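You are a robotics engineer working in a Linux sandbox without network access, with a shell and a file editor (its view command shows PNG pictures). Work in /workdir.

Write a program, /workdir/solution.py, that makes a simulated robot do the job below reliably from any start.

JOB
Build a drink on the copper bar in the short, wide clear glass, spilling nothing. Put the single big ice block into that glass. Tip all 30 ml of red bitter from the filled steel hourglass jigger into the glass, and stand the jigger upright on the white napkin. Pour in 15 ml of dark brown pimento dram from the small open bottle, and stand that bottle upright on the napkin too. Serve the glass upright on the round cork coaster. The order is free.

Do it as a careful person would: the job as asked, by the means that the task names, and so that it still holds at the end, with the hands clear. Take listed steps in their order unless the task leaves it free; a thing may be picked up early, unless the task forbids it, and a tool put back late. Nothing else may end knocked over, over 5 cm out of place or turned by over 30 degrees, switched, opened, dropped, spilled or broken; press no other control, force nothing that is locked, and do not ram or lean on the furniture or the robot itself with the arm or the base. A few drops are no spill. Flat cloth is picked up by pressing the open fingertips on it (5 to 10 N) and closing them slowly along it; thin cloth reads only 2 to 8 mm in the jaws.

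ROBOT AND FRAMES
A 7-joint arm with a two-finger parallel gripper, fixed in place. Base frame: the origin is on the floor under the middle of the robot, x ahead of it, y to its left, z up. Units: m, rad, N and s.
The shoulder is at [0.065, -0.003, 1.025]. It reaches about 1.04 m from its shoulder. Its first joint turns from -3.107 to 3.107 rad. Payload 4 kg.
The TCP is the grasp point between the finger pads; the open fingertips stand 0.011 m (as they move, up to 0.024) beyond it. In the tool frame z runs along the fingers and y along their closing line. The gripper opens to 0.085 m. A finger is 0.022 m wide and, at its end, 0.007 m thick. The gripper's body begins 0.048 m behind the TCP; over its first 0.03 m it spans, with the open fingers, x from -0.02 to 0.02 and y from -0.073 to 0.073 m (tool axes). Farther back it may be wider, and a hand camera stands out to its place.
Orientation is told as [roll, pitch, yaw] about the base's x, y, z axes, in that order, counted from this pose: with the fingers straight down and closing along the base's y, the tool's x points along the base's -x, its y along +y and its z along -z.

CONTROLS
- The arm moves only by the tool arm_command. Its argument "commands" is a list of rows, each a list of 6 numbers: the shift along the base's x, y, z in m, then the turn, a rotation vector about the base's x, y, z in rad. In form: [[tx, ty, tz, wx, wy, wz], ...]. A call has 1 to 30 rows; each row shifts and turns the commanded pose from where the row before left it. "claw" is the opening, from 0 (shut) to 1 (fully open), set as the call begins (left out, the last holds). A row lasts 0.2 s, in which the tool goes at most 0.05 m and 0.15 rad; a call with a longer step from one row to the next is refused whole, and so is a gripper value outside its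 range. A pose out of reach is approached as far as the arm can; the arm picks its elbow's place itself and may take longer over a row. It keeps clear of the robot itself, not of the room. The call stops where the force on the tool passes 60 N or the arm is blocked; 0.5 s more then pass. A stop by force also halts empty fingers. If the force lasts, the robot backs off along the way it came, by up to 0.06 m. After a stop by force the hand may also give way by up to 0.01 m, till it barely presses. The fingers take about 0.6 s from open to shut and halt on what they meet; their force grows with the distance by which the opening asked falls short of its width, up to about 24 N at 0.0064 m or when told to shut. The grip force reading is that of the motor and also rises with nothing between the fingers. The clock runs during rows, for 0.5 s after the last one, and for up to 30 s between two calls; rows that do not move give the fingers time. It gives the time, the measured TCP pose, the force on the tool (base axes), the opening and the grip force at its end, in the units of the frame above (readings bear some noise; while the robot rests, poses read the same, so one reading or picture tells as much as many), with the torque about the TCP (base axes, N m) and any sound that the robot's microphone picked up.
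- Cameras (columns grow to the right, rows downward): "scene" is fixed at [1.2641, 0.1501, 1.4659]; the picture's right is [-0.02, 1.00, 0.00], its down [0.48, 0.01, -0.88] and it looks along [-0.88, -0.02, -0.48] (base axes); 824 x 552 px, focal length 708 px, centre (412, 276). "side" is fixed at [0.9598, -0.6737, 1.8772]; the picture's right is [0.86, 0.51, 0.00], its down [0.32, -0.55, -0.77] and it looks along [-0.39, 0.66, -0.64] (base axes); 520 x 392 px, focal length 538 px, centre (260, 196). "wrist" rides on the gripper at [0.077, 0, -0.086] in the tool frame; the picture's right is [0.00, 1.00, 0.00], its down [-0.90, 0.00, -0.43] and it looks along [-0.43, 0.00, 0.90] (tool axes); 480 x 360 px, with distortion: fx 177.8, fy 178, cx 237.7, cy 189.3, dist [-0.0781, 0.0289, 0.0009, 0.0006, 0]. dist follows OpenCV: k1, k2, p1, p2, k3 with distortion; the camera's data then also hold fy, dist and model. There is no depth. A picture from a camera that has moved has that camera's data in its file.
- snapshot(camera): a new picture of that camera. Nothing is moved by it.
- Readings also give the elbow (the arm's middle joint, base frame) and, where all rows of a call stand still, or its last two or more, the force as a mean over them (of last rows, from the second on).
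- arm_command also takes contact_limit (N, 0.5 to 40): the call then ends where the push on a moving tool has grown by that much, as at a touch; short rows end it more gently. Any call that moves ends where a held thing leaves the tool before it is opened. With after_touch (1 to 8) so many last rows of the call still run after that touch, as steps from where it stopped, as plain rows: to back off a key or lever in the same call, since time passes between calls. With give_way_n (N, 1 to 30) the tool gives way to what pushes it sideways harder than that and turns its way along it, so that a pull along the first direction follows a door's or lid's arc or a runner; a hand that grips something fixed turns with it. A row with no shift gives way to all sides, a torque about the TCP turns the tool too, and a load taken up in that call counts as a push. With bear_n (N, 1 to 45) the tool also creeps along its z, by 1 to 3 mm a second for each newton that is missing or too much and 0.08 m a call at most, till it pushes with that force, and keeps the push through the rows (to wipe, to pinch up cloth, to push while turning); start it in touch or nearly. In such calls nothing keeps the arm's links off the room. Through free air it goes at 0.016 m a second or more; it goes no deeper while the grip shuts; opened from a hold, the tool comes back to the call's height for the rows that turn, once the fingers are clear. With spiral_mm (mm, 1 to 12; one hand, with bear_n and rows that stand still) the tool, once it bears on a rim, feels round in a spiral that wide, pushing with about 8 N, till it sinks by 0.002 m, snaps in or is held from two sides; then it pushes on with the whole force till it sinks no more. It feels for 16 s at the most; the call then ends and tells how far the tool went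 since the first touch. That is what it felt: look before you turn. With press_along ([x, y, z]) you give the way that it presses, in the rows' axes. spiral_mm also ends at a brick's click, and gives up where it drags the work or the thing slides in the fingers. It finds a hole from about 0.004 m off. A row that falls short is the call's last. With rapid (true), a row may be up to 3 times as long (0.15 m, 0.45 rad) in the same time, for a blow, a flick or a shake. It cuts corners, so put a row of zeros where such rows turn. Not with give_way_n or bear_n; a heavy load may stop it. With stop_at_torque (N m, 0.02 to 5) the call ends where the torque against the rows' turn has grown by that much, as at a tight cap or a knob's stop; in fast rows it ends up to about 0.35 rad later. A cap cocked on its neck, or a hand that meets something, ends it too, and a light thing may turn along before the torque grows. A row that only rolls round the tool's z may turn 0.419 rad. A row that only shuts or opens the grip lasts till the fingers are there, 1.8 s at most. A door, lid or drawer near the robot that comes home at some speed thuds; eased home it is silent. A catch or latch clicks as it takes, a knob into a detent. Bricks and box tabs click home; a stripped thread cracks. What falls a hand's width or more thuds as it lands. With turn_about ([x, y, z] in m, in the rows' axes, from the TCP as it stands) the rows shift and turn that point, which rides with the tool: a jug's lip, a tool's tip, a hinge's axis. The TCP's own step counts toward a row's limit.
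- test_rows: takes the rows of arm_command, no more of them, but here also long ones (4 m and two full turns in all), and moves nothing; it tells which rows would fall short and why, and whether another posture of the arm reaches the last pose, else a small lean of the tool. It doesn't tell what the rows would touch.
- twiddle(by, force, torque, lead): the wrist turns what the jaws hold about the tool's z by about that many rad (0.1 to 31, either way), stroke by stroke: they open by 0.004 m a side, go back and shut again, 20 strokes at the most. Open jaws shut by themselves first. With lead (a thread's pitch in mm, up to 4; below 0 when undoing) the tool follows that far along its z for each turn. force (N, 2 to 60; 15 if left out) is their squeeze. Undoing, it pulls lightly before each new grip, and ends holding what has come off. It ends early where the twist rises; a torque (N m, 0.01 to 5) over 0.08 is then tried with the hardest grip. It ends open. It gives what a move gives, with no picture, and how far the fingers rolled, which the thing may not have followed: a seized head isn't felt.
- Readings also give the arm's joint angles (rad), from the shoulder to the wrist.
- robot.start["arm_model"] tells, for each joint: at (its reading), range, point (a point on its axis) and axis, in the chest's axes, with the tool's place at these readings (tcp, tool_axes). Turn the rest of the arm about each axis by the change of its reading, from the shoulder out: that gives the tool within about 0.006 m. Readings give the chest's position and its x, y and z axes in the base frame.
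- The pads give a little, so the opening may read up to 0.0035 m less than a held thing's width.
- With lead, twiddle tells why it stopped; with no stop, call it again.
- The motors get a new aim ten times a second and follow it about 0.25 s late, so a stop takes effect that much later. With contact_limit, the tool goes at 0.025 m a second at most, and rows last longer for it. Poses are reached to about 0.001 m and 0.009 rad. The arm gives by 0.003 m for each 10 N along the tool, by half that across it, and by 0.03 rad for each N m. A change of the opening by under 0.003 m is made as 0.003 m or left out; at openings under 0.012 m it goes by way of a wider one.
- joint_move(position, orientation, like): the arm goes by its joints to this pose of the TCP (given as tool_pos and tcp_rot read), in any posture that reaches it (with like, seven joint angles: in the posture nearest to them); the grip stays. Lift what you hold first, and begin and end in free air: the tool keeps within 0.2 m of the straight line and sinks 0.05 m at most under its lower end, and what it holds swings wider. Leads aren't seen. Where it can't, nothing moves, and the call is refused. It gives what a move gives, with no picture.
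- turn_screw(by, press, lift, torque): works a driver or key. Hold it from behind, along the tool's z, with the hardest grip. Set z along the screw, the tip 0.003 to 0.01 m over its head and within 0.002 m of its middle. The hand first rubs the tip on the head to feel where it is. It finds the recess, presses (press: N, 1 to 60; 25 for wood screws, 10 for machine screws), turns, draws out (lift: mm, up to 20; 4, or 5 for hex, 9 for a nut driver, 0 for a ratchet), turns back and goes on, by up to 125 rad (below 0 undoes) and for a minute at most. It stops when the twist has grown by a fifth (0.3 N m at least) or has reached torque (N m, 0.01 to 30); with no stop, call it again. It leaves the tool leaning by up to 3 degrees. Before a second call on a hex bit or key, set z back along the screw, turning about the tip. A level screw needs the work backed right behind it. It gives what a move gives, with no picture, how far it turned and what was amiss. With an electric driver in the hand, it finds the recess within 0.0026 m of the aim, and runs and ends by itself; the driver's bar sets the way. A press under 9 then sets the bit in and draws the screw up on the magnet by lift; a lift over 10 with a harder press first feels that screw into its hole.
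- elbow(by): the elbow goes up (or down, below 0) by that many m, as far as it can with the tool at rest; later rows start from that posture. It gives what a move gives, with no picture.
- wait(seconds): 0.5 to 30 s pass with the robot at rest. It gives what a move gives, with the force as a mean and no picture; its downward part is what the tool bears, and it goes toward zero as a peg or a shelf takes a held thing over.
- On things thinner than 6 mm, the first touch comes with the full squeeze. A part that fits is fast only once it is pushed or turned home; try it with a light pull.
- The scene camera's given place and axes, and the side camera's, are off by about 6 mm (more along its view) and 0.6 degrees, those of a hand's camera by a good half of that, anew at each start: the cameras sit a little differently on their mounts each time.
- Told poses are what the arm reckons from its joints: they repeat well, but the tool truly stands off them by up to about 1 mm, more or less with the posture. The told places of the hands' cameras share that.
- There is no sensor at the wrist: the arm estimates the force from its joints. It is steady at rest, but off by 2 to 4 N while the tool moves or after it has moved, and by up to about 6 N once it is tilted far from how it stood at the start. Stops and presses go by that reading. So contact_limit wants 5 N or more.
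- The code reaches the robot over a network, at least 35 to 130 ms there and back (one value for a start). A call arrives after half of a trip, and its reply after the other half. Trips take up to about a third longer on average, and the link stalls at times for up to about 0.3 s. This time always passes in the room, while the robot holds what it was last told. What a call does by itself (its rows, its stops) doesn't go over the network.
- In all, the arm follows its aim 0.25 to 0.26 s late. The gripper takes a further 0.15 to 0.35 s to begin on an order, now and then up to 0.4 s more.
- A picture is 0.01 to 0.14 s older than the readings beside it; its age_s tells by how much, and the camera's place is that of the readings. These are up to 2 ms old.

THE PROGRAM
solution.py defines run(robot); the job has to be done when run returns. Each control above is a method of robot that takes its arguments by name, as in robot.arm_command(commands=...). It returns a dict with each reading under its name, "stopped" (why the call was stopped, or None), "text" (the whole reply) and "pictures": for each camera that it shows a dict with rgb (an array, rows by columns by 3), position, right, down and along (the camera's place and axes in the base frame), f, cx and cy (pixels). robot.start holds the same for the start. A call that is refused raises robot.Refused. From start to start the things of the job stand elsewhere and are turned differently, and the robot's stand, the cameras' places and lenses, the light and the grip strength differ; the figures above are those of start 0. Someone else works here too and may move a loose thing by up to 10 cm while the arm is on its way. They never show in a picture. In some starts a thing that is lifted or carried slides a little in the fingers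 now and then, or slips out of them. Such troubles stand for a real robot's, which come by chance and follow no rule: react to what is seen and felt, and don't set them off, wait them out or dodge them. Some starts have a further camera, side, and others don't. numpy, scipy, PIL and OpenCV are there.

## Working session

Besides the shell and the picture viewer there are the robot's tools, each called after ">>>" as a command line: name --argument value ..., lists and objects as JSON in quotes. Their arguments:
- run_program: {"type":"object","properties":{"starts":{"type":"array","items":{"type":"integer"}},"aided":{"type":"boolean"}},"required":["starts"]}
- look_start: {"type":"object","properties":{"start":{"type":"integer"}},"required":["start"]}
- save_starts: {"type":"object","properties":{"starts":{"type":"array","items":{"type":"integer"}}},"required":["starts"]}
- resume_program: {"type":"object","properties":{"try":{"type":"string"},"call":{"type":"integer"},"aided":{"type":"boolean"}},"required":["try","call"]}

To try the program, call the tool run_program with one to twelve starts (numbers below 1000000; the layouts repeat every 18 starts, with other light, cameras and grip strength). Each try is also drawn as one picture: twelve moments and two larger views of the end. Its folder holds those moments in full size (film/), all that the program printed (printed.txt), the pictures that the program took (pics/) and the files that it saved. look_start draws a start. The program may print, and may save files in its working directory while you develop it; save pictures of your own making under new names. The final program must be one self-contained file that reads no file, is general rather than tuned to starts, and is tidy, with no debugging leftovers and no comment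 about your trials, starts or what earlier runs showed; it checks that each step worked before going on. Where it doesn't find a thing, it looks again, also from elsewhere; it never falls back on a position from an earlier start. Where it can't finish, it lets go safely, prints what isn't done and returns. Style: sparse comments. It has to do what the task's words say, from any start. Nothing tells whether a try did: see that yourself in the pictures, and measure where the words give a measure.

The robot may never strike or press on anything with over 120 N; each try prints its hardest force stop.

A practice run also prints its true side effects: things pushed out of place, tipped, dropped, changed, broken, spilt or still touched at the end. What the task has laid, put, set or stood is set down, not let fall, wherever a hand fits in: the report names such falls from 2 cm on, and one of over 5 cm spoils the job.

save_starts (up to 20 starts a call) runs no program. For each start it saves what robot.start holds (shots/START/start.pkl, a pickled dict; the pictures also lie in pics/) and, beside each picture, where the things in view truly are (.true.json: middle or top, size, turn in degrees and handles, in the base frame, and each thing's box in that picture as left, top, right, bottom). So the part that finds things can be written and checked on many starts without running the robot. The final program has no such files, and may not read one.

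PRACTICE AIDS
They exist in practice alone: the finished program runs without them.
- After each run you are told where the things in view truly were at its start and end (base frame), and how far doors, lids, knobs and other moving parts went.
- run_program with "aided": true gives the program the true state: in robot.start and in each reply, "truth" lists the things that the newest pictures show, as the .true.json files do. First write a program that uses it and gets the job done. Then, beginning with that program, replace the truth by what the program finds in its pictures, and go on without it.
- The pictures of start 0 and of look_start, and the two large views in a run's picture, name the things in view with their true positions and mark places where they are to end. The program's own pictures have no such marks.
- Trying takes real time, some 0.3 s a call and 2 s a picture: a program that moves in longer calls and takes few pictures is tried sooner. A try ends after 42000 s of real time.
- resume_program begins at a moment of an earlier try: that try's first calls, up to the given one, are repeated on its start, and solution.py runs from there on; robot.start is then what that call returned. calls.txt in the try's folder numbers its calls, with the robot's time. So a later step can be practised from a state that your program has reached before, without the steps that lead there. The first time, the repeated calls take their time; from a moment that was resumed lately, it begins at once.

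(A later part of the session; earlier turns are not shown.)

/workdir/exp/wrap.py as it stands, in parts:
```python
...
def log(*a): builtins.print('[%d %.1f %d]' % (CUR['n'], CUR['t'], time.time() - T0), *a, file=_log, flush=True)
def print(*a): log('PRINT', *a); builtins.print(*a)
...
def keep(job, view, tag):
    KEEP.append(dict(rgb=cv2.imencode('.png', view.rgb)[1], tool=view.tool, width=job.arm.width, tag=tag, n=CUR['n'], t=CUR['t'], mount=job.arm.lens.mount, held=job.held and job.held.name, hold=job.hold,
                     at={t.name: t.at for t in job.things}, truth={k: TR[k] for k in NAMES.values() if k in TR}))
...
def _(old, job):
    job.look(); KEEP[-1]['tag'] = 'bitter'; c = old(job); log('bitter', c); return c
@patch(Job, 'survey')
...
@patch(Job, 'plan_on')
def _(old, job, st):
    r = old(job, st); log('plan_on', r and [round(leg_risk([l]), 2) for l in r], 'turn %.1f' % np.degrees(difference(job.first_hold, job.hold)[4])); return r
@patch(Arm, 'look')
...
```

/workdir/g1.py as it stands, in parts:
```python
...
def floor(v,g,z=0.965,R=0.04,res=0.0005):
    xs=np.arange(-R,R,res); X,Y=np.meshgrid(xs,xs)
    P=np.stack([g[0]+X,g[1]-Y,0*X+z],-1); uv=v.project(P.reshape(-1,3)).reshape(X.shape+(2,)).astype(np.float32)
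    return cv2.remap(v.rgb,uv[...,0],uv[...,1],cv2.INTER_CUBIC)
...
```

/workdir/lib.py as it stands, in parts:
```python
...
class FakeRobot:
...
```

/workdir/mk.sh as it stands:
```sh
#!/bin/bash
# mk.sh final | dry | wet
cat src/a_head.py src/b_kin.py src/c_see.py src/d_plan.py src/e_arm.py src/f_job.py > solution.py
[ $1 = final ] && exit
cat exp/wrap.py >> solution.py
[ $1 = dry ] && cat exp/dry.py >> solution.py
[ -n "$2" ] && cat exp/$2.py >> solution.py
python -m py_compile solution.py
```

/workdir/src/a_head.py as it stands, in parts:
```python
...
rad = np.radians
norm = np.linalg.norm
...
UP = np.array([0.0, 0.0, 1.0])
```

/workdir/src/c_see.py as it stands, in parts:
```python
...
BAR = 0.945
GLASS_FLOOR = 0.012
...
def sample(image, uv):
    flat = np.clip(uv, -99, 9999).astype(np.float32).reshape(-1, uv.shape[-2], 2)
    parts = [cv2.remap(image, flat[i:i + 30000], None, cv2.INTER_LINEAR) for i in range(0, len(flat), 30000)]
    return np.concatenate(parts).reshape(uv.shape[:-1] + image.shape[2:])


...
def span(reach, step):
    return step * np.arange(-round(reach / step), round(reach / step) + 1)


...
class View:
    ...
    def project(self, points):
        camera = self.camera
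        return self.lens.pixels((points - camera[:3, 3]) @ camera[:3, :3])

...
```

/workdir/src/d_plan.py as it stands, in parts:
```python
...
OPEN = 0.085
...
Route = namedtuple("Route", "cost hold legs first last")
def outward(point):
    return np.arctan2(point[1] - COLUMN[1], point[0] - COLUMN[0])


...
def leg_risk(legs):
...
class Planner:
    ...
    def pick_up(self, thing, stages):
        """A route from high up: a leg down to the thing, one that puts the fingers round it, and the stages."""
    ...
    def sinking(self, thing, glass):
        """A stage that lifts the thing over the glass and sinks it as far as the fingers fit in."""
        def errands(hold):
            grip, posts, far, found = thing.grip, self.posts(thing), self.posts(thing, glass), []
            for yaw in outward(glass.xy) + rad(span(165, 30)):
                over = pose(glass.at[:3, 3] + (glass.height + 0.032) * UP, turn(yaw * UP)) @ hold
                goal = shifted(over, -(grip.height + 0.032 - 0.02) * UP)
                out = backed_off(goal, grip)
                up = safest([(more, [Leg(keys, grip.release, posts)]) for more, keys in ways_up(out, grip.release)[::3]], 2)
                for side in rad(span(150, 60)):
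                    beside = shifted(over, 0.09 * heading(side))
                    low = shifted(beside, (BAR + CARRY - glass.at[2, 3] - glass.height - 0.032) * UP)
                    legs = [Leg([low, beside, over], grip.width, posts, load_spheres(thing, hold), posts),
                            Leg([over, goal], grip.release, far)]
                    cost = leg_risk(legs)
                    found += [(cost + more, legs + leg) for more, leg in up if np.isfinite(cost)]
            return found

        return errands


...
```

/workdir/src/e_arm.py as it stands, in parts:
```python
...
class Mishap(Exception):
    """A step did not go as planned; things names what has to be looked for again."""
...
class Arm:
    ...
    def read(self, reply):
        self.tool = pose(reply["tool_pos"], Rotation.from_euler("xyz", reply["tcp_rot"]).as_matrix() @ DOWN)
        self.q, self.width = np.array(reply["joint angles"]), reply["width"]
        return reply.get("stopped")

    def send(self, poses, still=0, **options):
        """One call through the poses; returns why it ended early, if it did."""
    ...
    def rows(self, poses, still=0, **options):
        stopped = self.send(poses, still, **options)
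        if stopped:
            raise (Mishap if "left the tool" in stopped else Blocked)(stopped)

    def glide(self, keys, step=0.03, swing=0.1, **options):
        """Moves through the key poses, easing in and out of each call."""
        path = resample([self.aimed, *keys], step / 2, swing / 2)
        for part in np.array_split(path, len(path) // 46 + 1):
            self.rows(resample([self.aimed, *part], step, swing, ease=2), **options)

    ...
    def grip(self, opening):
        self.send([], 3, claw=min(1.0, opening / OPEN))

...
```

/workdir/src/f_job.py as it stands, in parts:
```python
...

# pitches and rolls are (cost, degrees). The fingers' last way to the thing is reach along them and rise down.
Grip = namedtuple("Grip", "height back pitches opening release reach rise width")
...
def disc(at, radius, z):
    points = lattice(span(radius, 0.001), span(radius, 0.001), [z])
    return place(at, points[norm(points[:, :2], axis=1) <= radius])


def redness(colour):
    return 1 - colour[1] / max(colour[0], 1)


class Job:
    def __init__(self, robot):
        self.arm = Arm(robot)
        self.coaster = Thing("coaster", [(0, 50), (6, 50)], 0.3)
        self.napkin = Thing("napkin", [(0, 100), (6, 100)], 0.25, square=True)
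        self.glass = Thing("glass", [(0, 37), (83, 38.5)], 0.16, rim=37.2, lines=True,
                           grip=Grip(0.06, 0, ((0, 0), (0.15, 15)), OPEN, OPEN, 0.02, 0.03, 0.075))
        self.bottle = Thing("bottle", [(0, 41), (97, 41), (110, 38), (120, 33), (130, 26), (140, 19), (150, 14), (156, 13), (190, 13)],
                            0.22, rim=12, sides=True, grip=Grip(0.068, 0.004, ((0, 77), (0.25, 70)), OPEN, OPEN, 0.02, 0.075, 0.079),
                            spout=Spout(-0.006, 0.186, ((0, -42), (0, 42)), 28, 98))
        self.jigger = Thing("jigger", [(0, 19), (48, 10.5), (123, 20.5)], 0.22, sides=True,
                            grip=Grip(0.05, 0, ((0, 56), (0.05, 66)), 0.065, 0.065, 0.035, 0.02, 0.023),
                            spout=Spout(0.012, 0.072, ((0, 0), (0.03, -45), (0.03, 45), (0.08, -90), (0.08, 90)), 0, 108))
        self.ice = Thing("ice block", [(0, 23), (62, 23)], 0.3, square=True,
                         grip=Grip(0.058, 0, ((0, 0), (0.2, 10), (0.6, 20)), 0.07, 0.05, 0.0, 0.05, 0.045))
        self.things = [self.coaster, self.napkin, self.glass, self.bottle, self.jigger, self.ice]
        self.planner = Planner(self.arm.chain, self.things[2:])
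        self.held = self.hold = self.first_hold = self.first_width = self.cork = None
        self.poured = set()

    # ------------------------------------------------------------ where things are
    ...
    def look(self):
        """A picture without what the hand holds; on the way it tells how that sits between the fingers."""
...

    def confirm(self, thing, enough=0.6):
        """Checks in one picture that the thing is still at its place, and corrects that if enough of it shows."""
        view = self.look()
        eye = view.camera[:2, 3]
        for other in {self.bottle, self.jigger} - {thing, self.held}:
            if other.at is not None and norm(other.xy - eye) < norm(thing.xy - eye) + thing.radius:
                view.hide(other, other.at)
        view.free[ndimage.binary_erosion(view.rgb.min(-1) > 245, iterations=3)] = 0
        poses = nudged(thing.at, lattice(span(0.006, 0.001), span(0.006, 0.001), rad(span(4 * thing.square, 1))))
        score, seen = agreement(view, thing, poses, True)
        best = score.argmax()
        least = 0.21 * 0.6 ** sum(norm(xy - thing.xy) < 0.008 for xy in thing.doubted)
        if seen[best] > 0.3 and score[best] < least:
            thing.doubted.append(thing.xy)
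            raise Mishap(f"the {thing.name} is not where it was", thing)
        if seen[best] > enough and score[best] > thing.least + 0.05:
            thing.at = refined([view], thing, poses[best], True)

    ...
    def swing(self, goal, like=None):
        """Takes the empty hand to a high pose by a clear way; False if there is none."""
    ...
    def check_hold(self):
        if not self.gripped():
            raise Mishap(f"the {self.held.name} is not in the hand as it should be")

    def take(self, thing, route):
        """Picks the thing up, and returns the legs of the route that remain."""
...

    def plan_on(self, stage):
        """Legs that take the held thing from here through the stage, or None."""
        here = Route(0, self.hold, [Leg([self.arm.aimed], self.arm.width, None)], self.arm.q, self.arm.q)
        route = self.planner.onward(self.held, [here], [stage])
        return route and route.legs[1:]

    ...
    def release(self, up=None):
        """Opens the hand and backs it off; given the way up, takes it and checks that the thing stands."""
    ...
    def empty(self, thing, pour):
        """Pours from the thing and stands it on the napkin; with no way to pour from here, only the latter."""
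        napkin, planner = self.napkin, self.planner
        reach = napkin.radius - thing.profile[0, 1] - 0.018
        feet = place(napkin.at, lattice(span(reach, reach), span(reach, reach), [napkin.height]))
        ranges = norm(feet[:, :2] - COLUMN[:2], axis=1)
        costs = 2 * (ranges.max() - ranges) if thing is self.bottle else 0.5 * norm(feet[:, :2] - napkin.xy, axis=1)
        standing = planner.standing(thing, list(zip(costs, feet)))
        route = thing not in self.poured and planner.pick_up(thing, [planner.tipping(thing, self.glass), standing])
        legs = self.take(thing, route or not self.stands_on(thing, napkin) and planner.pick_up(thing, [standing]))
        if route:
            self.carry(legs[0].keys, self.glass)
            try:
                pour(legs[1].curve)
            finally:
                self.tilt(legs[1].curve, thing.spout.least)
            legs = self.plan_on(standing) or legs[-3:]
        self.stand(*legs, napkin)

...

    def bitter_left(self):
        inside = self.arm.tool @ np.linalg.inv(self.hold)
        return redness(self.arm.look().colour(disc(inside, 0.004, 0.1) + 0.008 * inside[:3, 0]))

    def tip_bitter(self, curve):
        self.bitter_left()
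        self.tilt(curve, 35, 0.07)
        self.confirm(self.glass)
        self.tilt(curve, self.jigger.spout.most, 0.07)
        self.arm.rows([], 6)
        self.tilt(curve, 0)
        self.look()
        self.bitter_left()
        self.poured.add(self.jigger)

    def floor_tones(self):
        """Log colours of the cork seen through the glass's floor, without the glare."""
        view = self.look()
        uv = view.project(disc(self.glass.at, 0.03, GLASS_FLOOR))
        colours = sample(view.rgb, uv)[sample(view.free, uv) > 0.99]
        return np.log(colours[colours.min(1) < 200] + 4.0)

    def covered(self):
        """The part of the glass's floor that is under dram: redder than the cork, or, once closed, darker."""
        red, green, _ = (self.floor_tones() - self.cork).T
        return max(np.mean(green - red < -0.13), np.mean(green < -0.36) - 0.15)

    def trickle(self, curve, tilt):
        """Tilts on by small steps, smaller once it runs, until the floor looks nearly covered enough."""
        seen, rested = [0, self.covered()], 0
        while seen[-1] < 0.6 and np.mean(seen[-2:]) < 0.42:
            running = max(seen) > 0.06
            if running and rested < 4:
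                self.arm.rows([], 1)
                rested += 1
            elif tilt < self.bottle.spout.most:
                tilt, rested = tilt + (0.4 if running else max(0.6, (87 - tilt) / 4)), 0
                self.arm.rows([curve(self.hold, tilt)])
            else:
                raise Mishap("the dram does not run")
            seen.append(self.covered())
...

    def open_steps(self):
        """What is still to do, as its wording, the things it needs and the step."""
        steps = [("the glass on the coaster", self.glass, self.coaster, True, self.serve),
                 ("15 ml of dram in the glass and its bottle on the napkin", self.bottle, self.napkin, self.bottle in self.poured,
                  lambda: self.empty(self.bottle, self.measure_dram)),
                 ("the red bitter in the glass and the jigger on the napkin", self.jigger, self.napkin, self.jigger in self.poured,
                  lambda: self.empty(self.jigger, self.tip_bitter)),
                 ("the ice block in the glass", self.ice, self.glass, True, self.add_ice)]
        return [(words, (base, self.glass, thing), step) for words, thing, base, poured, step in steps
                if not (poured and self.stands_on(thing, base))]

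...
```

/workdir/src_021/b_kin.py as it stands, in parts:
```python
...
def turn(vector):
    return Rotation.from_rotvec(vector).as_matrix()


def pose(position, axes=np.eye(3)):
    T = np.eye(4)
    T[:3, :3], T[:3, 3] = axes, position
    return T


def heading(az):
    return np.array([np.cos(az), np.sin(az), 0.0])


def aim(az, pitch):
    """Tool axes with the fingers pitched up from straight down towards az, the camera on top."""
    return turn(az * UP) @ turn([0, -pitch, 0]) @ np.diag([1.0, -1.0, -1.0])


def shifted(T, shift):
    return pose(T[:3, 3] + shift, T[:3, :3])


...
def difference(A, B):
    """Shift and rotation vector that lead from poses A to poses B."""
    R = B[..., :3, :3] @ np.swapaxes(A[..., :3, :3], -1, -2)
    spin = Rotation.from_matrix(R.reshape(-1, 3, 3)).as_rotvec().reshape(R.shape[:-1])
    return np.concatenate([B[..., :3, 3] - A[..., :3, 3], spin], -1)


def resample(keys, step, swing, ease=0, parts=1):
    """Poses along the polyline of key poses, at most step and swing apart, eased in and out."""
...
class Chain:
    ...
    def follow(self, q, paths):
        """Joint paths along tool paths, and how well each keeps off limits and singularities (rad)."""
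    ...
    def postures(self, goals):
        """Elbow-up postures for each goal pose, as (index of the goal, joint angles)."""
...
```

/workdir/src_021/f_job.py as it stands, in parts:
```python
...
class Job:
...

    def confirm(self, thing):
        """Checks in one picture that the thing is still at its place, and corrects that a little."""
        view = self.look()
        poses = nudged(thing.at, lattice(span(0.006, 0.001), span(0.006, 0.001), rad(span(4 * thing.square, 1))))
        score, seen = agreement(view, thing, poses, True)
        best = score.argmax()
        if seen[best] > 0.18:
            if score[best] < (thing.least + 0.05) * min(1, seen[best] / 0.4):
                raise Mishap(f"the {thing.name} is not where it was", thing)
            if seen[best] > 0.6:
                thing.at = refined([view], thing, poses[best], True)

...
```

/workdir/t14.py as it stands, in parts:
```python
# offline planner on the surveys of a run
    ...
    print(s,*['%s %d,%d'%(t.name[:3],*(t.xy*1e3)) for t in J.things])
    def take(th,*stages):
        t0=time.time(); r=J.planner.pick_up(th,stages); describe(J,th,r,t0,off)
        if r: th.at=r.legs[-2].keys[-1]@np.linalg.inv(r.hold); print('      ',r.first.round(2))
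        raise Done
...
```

```bash
cd /workdir; cp -r src src_022; python - <<'E'
def sub(p, pairs):
    s=open(p).read()
    for a,b in pairs:
        assert s.count(a)==1,(p,a[:60],s.count(a))
        s=s.replace(a,b)
    open(p,'w').write(s)
sub('src/d_plan.py',[
('''                for side in rad(span(150, 60)):
                    beside = shifted(over, 0.09 * heading(side))
''','''                for side in rad(span(120, 60)):
                    beside = shifted(over, -0.09 * heading(yaw + side))
'''),
('''                    cost = leg_risk(legs)
''','''                    cost = leg_risk(legs) + 0.2 * abs(side)
'''),
('''"""A stage that lifts the thing over the glass and sinks it as far as the fingers fit in."""''',
 '''"""A stage that lifts the thing beside the glass, best with the camera over it, and sinks it up to the fingers."""'''),
])
s=open('src/f_job.py').read()
a=s.index('    def bitter_left(self):'); b=s.index('    def open_steps')
s=s[:a]+'''    def bitter_left(self):
        inside = self.arm.tool @ np.linalg.inv(self.hold)
        colour = self.arm.look().colour(disc(inside, 0.004, 0.1) + 0.008 * inside[:3, 0])
        return colour is not None and redness(colour) > 0.48

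    def tip_bitter(self, curve):
        self.tilt(curve, 35, 0.07)
        self.confirm(self.glass)
        for further in (0, 8):
            self.tilt(curve, self.jigger.spout.most + further, 0.07)
            self.arm.rows([], 6)
            self.tilt(curve, 0)
            self.look()
            if not self.bitter_left():
                return self.poured.add(self.jigger)
        raise Mishap("bitter stays in the jigger")

    def floor_tones(self):
        """Log colours of the cork seen through the glass's floor, without the glare."""
        view = self.look()
        uv = view.project(disc(self.glass.at, 0.03, GLASS_FLOOR))
        colours = sample(view.rgb, uv)[sample(view.free, uv) > 0.99]
        return np.log(colours[colours.min(1) < 200] + 4.0)

    def covered(self):
        """The part of the glass's floor that is under dram: redder than the cork, or, where deep, far darker."""
        red, green, _ = (self.floor_tones() - self.cork).T
        return max(np.mean(green - red < -0.2), np.mean(green < -0.9) - 0.15)

    def trickle(self, curve, tilt):
        """Tilts on by small steps, with rests once it runs, until the strip of floor in sight is partly covered."""
        seen, rested = [0, self.covered()], 0
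        while seen[-1] < DRAM_COVER and np.mean(seen[-2:]) < 0.65 * DRAM_COVER:
            if max(seen) > 0.025 and rested < 3:
                self.arm.rows([], 1)
                rested += 1
            elif tilt < self.bottle.spout.most:
                tilt, rested = tilt + max(0.35, (86 - tilt) / 4), 0
                self.arm.rows([curve(self.hold, tilt)])
            else:
                raise Mishap("the dram does not run")
            seen.append(self.covered())
        return tilt

    def measure_dram(self, curve):
        """Pours by the part of the glass's floor that is covered, seen whole with the bottle tilted back."""
        def inspect():
            self.tilt(curve, 68)
            seen = [self.covered() for _ in range(3) if not self.arm.rows([], 1)]
            close = abs(np.mean(seen) - enough) < 0.08
            return np.mean(seen + [self.covered() for _ in range(4 * close) if not self.arm.rows([], 1)])

        enough = 0.86 * DRAM_COVER
        self.tilt(curve, 45, 0.08)
        self.confirm(self.glass)
        if self.cork is None:
            self.tilt(curve, 68, 0.08)
            self.cork, covered = np.median(self.floor_tones(), 0), 0
        else:
            covered = inspect()
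        if covered < enough:
            self.tilt(curve, 76, 0.05)
            tilt = self.trickle(curve, 76)
            covered = inspect()
        for _ in range(10):
            if covered >= enough:
                return self.poured.add(self.bottle)
            self.tilt(curve, tilt - 4, 0.05)
            self.tilt(curve, tilt, 0.017)
            self.arm.rows([], int(np.clip((DRAM_COVER - covered) / 0.035, 1, 8)))
            before, covered = covered, inspect()
            tilt += 0.3 * (covered < before + 0.04)
        raise Mishap("too little dram came")

    def add_ice(self):
        """The block fits with a millimetre or two to spare: where it meets the rim, it is lifted and tried aside."""
        arm, glass, planned = self.arm, self.glass, self.glass.xy
        carry, over, sink, up = self.take(self.ice, self.planner.pick_up(self.ice, [self.planner.sinking(self.ice, glass)]))
        self.carry(carry.keys + over.keys[:2], glass)
        for aside in ((0, 0), (2.5, 0), (-2.5, 0), (0, 2), (0, -2), (5, 0), (-5, 0)):
            shift = np.r_[glass.xy - planned, 0] + sink.keys[0][:3, :2] @ (np.array(aside) + [1.2, 0]) / 1000
            above, goal = (shifted(key, shift) for key in sink.keys)
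            near, within = shifted(above, -0.022 * UP), shifted(above, -0.04 * UP)
            arm.glide([above], 0.025)
            self.confirm(glass)
            arm.glide([near], 0.008)
            stopped = arm.send([*resample([near, within], 0.002, 0.1), *resample([within, goal], 0.004, 0.1)], contact_limit=6)
            self.check_hold()
            if not stopped or arm.tool[2, 3] < goal[2, 3] + 0.008:
                return self.release(up)
            arm.glide([above], 0.012)
            self.carry(over.keys[1:2], glass)
        raise Mishap("the ice block does not go into the glass", glass)

'''+s[b:]
open('src/f_job.py','w').write(s)
sub('src/f_job.py',[
('''    def confirm(self, thing, enough=0.6):''','''    def confirm(self, thing):'''),
('seen[best] > enough and','seen[best] > 0.6 and'),
('least = 0.21 * 0.6','least = 0.185 * 0.6'),
('''            legs = self.plan_on(standing) or legs[-3:]
''','''            legs = self.plan_on(standing) or self.plan_on(standing, 0.5) or legs[-3:]
'''),
('''    def plan_on(self, stage):
        """Legs that take the held thing from here through the stage, or None."""
        here = Route(0, self.hold, [Leg''','''    def plan_on(self, stage, righted=1.0):
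        """Legs that take the held thing from here through the stage, making up for that part of its slip; or None."""
        slip = righted * difference(self.first_hold, self.hold)
        hold = pose(self.first_hold[:3, 3] + slip[:3], turn(slip[3:]) @ self.first_hold[:3, :3])
        here = Route(0, hold, [Leg'''),
('''# pitches and rolls are''','''# 15 ml are too little to close into a film; they lie in patches on about this part of the glass's floor.
DRAM_COVER = 0.43

# pitches and rolls are'''),
])
sub('exp/wrap.py',[("def _(old, job, st):\n    r = old(job, st); log('plan_on',","def _(old, job, st, *a):\n    r = old(job, st, *a); log('plan_on', a,"),
("c = old(job); log('bitter', c); return c","c = old(job); i = job.arm.tool @ np.linalg.inv(job.hold); log('bitter %.2f' % redness(CUR['raw'].colour(disc(i, 0.004, 0.1) + 0.008 * i[:3, 0])), c); return c")])
E
cat > exp/dump.py <<'E'
_run0 = Job.run; _steps0 = Job.open_steps
START = int(os.getcwd().split('start')[-1].split('/')[0])
MODE = {1: 'jigger', 4: 'jigger ice'}.get(START, 'dram')
def _steps(job):
    keepers = {'dram': ('the glass on', '15 ml'), 'jigger': ('the glass on', 'the red'), 'jigger ice': ('the glass on', 'the red', 'the ice')}[MODE]
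    steps = [s for s in _steps0(job) if s[0].startswith(keepers)]
    if not steps: raise StopIteration
    return steps
Job.open_steps = _steps
def _run_dump(job):
    try: _run0(job)
    except StopIteration: pass
    arm = job.arm; g = job.glass
    log('DUMP')
    try:
        best = None
        for az in rad([60, 45, 75, -60]):
            T0 = pose(np.r_[g.xy, 1.19], aim(az, 0)); e = np.array([0.7, 0.1, 1.3])
            for back in (0, 15, 30):
                T = pose(np.r_[g.xy, 1.2], aim(outward(g.xy), rad(back)) @ turn([0, 0, outward(g.xy) - az]))
                keys = [T, shifted(T0, -0.1 * UP), pose(np.r_[g.xy, BAR + .066], aim(az, 0)), shifted(T0, -0.08 * UP), pose(e, aim(az, rad(60))), pose(e, aim(az, rad(85))), pose(e, aim(az, rad(122)))]
                i, Q = arm.chain.postures([T])
                if len(Q):
                    _, good = arm.chain.follow(Q, [resample(keys, .04, .15)] * len(Q))
                    if best is None or good.max() > best[0] + 0.05: best = good.max(), Q[good.argmax()], keys, az, back
        good, q, keys, az, back = best; log('dump plan', good, az, back)
        if not job.swing(keys[0], q): log('swing failed', arm.swing(keys[0], q, 2))
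        arm.grip(OPEN); arm.glide([keys[1]], 0.045, 0.14); keep(job, arm.look(), 'final')
        arm.glide([keys[2]], 0.02); arm.grip(0); log('glass grip', arm.width)
        path = np.concatenate([resample([arm.aimed] + keys[3:6], 0.04, 0.14), resample(keys[5:], 0.04, 0.06)])
        for k in range(0, len(path), 12): log(arm.send(path[k:k + 12]))
        arm.send([], 12); keep(job, arm.look(), 'dumped')
    except Exception: log(traceback.format_exc())
Job.run = _run_dump
E
./mk.sh wet dump; cat > t17.py <<'E'
from lib import *
J=Job(FakeRobot()); arm=J.arm
for xy in ([.52,.02],[.63,-.07],[.63,.03],[.58,-.13],[.605,-.13],[.556,.016]):
    xy=np.array(xy); best=None
    for az in rad([60,45,75,-60]):
        T0=pose(np.r_[xy,1.19],aim(az,0)); e=np.array([.7,.1,1.3])
        for back in (0,15,30):
            T=pose(np.r_[xy,1.2],aim(outward(xy),rad(back))@turn([0,0,outward(xy)-az]))
            keys=[T,shifted(T0,-.1*UP),pose(np.r_[xy,BAR+.066],aim(az,0)),shifted(T0,-.08*UP),pose(e,aim(az,rad(60))),pose(e,aim(az,rad(85))),pose(e,aim(az,rad(122)))]
            i,Q=arm.chain.postures([T])
            if len(Q):
                _,good=arm.chain.follow(Q,[resample(keys,.04,.15)]*len(Q))
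                if best is None or good.max()>best[0]+.05: best=good.max(),np.degrees(az),back,np.degrees(norm(difference(T,T0)[3:]))
    print(xy,best)
E
python t17.py; sed -i 's/def take(th,\*stages):/def take(th,r):/; s/t0=time.time(); r=J.planner.pick_up(th,stages); describe/t0=time.time(); describe/' t14.py; timeout 500 python t14.py 022 0 2 9 14 15 17 | grep -v "^  *\[" | grep "ice\|coa" | cut -c1-200
```

```text
[0.52 0.02] (np.float64(0.38292882134835127), np.float64(59.99999999999999), 15, np.float64(14.999999999999996))
[ 0.63 -0.07] (np.float64(0.24131416897623015), np.float64(59.99999999999999), 15, np.float64(14.999999999999998))
[0.63 0.03] (np.float64(0.27166897878758367), np.float64(59.99999999999999), 15, np.float64(14.999999999999998))
[ 0.58 -0.13] (np.float64(0.315258942364417), np.float64(59.99999999999999), 15, np.float64(14.999999999999998))
[ 0.605 -0.13 ] (np.float64(0.2648536315264902), np.float64(59.99999999999999), 15, np.float64(14.999999999999996))
[0.556 0.016] (np.float64(0.38259649290936104), np.float64(59.99999999999999), 15, np.float64(14.999999999999998))
0 coa 519,19 nap 625,425 gla 420,161 bot 487,-184 jig 373,298 ice 702,166
   ice bl 1.24 p 10 az -3 - - - L6@61%(519,19) - - h [0.042] [] end 62 0.0
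2 coa 630,-71 nap 757,246 gla 495,21 bot 596,-335 jig 469,238 ice 649,28
   ice bl 0.96 p 0 az -90 - - - L6@61%(630,-71) - - h [0.042] [] end -97 0.0
9 coa 579,-130 nap 682,339 gla 525,132 bot 555,-336 jig 440,188 ice 563,36
   ice bl 0.90 p 0 az -120 - - - L6@61%(579,-130) - - h [0.042] [] end -104 0.0
14 coa 629,29 nap 732,379 gla 520,161 bot 598,-134 jig 457,313 ice 648,129
   ice bl 0.94 p 0 az -90 - - - L6@61%(629,29) - - h [0.042] [] end -87 0.0
15 coa 580,-19 nap 675,412 gla 471,112 bot 540,-214 jig 469,212 ice 561,110
   ice bl 0.86 p 0 az -97 - - - L6@61%(580,-19) - - h [0.042] [] end -92 0.0
17 coa 606,-130 nap 718,271 gla 521,62 bot 585,-359 jig 450,256 ice 682,85
   ice bl 1.02 p 0 az -137 - - - L6@61%(606,-130) - - h [0.042] [] end -103 0.0
```

```bash
cd /workdir; python - <<'E'
s=open('src/f_job.py').read()
a=s.index('    def covered(self):'); b=s.index('    def add_ice')
s=s[:a]+'''    def covered(self):
        """The part of the glass's floor that is under dram: redder than the cork, or, where deep, far darker."""
        red, green, _ = (self.floor_tones() - self.cork).T
        return max(np.mean(green - red < -0.2), np.mean(green < -0.9) - 0.15)

    def inspect(self, curve):
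        """The cover with the bottle tilted back and the whole floor in sight; the patches wander, so a mean."""
        self.tilt(curve, 68)
        seen = []
        while len(seen) < 3 or len(seen) < 7 and abs(np.mean(seen) - ENOUGH) < 0.08:
            self.arm.rows([], 1)
            seen.append(self.covered())
        return np.mean(seen)

    def trickle(self, curve):
        """Tilts on by small steps, with rests once it runs, until the strip of floor in sight is partly covered."""
        self.flow_tilt, rested = 76, 0
        self.tilt(curve, self.flow_tilt, 0.05)
        seen = [0, self.covered()]
        while seen[-1] < DRAM_COVER and np.mean(seen[-2:]) < 0.65 * DRAM_COVER:
            if max(seen) > 0.025 and rested < 3:
                self.arm.rows([], 1)
                rested += 1
            elif self.flow_tilt < self.bottle.spout.most:
                self.flow_tilt, rested = self.flow_tilt + max(0.35, (86 - self.flow_tilt) / 4), 0
                self.arm.rows([curve(self.hold, self.flow_tilt)])
            else:
                raise Mishap("the dram does not run")
            seen.append(self.covered())

    def measure_dram(self, curve):
        """Pours most of the dram while watching, and tops it up by short nods of the bottle."""
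        self.tilt(curve, 45, 0.08)
        self.confirm(self.glass)
        if self.cork is None:
            self.tilt(curve, 68, 0.08)
            self.cork, covered = np.median(self.floor_tones(), 0), 0
        else:
            covered, self.flow_tilt = self.inspect(curve), self.flow_tilt - 1.5
        if covered < 0.1:
            self.trickle(curve)
            covered = self.inspect(curve)
        while covered < ENOUGH:
            if self.flow_tilt > self.bottle.spout.most:
                raise Mishap("too little dram came")
            self.tilt(curve, self.flow_tilt - 4, 0.05)
            self.tilt(curve, self.flow_tilt, 0.017)
            self.arm.rows([], int(np.clip((DRAM_COVER - covered) / 0.035, 1, 8)))
            before, covered = covered, self.inspect(curve)
            self.flow_tilt += 0.3 * (covered < before + 0.04)
        self.poured.add(self.bottle)

'''+s[b:]
s=s.replace("DRAM_COVER = 0.43\n","DRAM_COVER = 0.43\nENOUGH = 0.37\n")
s=s.replace("        self.poured = set()\n","        self.poured, self.flow_tilt = set(), 0\n")
open('src/f_job.py','w').write(s)
E
./mk.sh wet dump; python - <<'E'
import ast,builtins
src=open('/workdir/solution.py').read(); t=ast.parse(src)
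names={n.id for n in ast.walk(t) if isinstance(n,ast.Name) and isinstance(n.ctx,ast.Load)}
defs={n.id for n in ast.walk(t) if isinstance(n,ast.Name) and isinstance(n.ctx,ast.Store)}|{n.name for n in ast.walk(t) if isinstance(n,(ast.FunctionDef,ast.ClassDef))}|{a.arg for a in ast.walk(t) if isinstance(a,ast.arg)}|{(a.asname or a.name) for a in ast.walk(t) if isinstance(a,ast.alias)}|set(dir(builtins))|{h.name for h in ast.walk(t) if isinstance(h,ast.ExceptHandler)}
print(names-defs)
E
```

```text
set()
```

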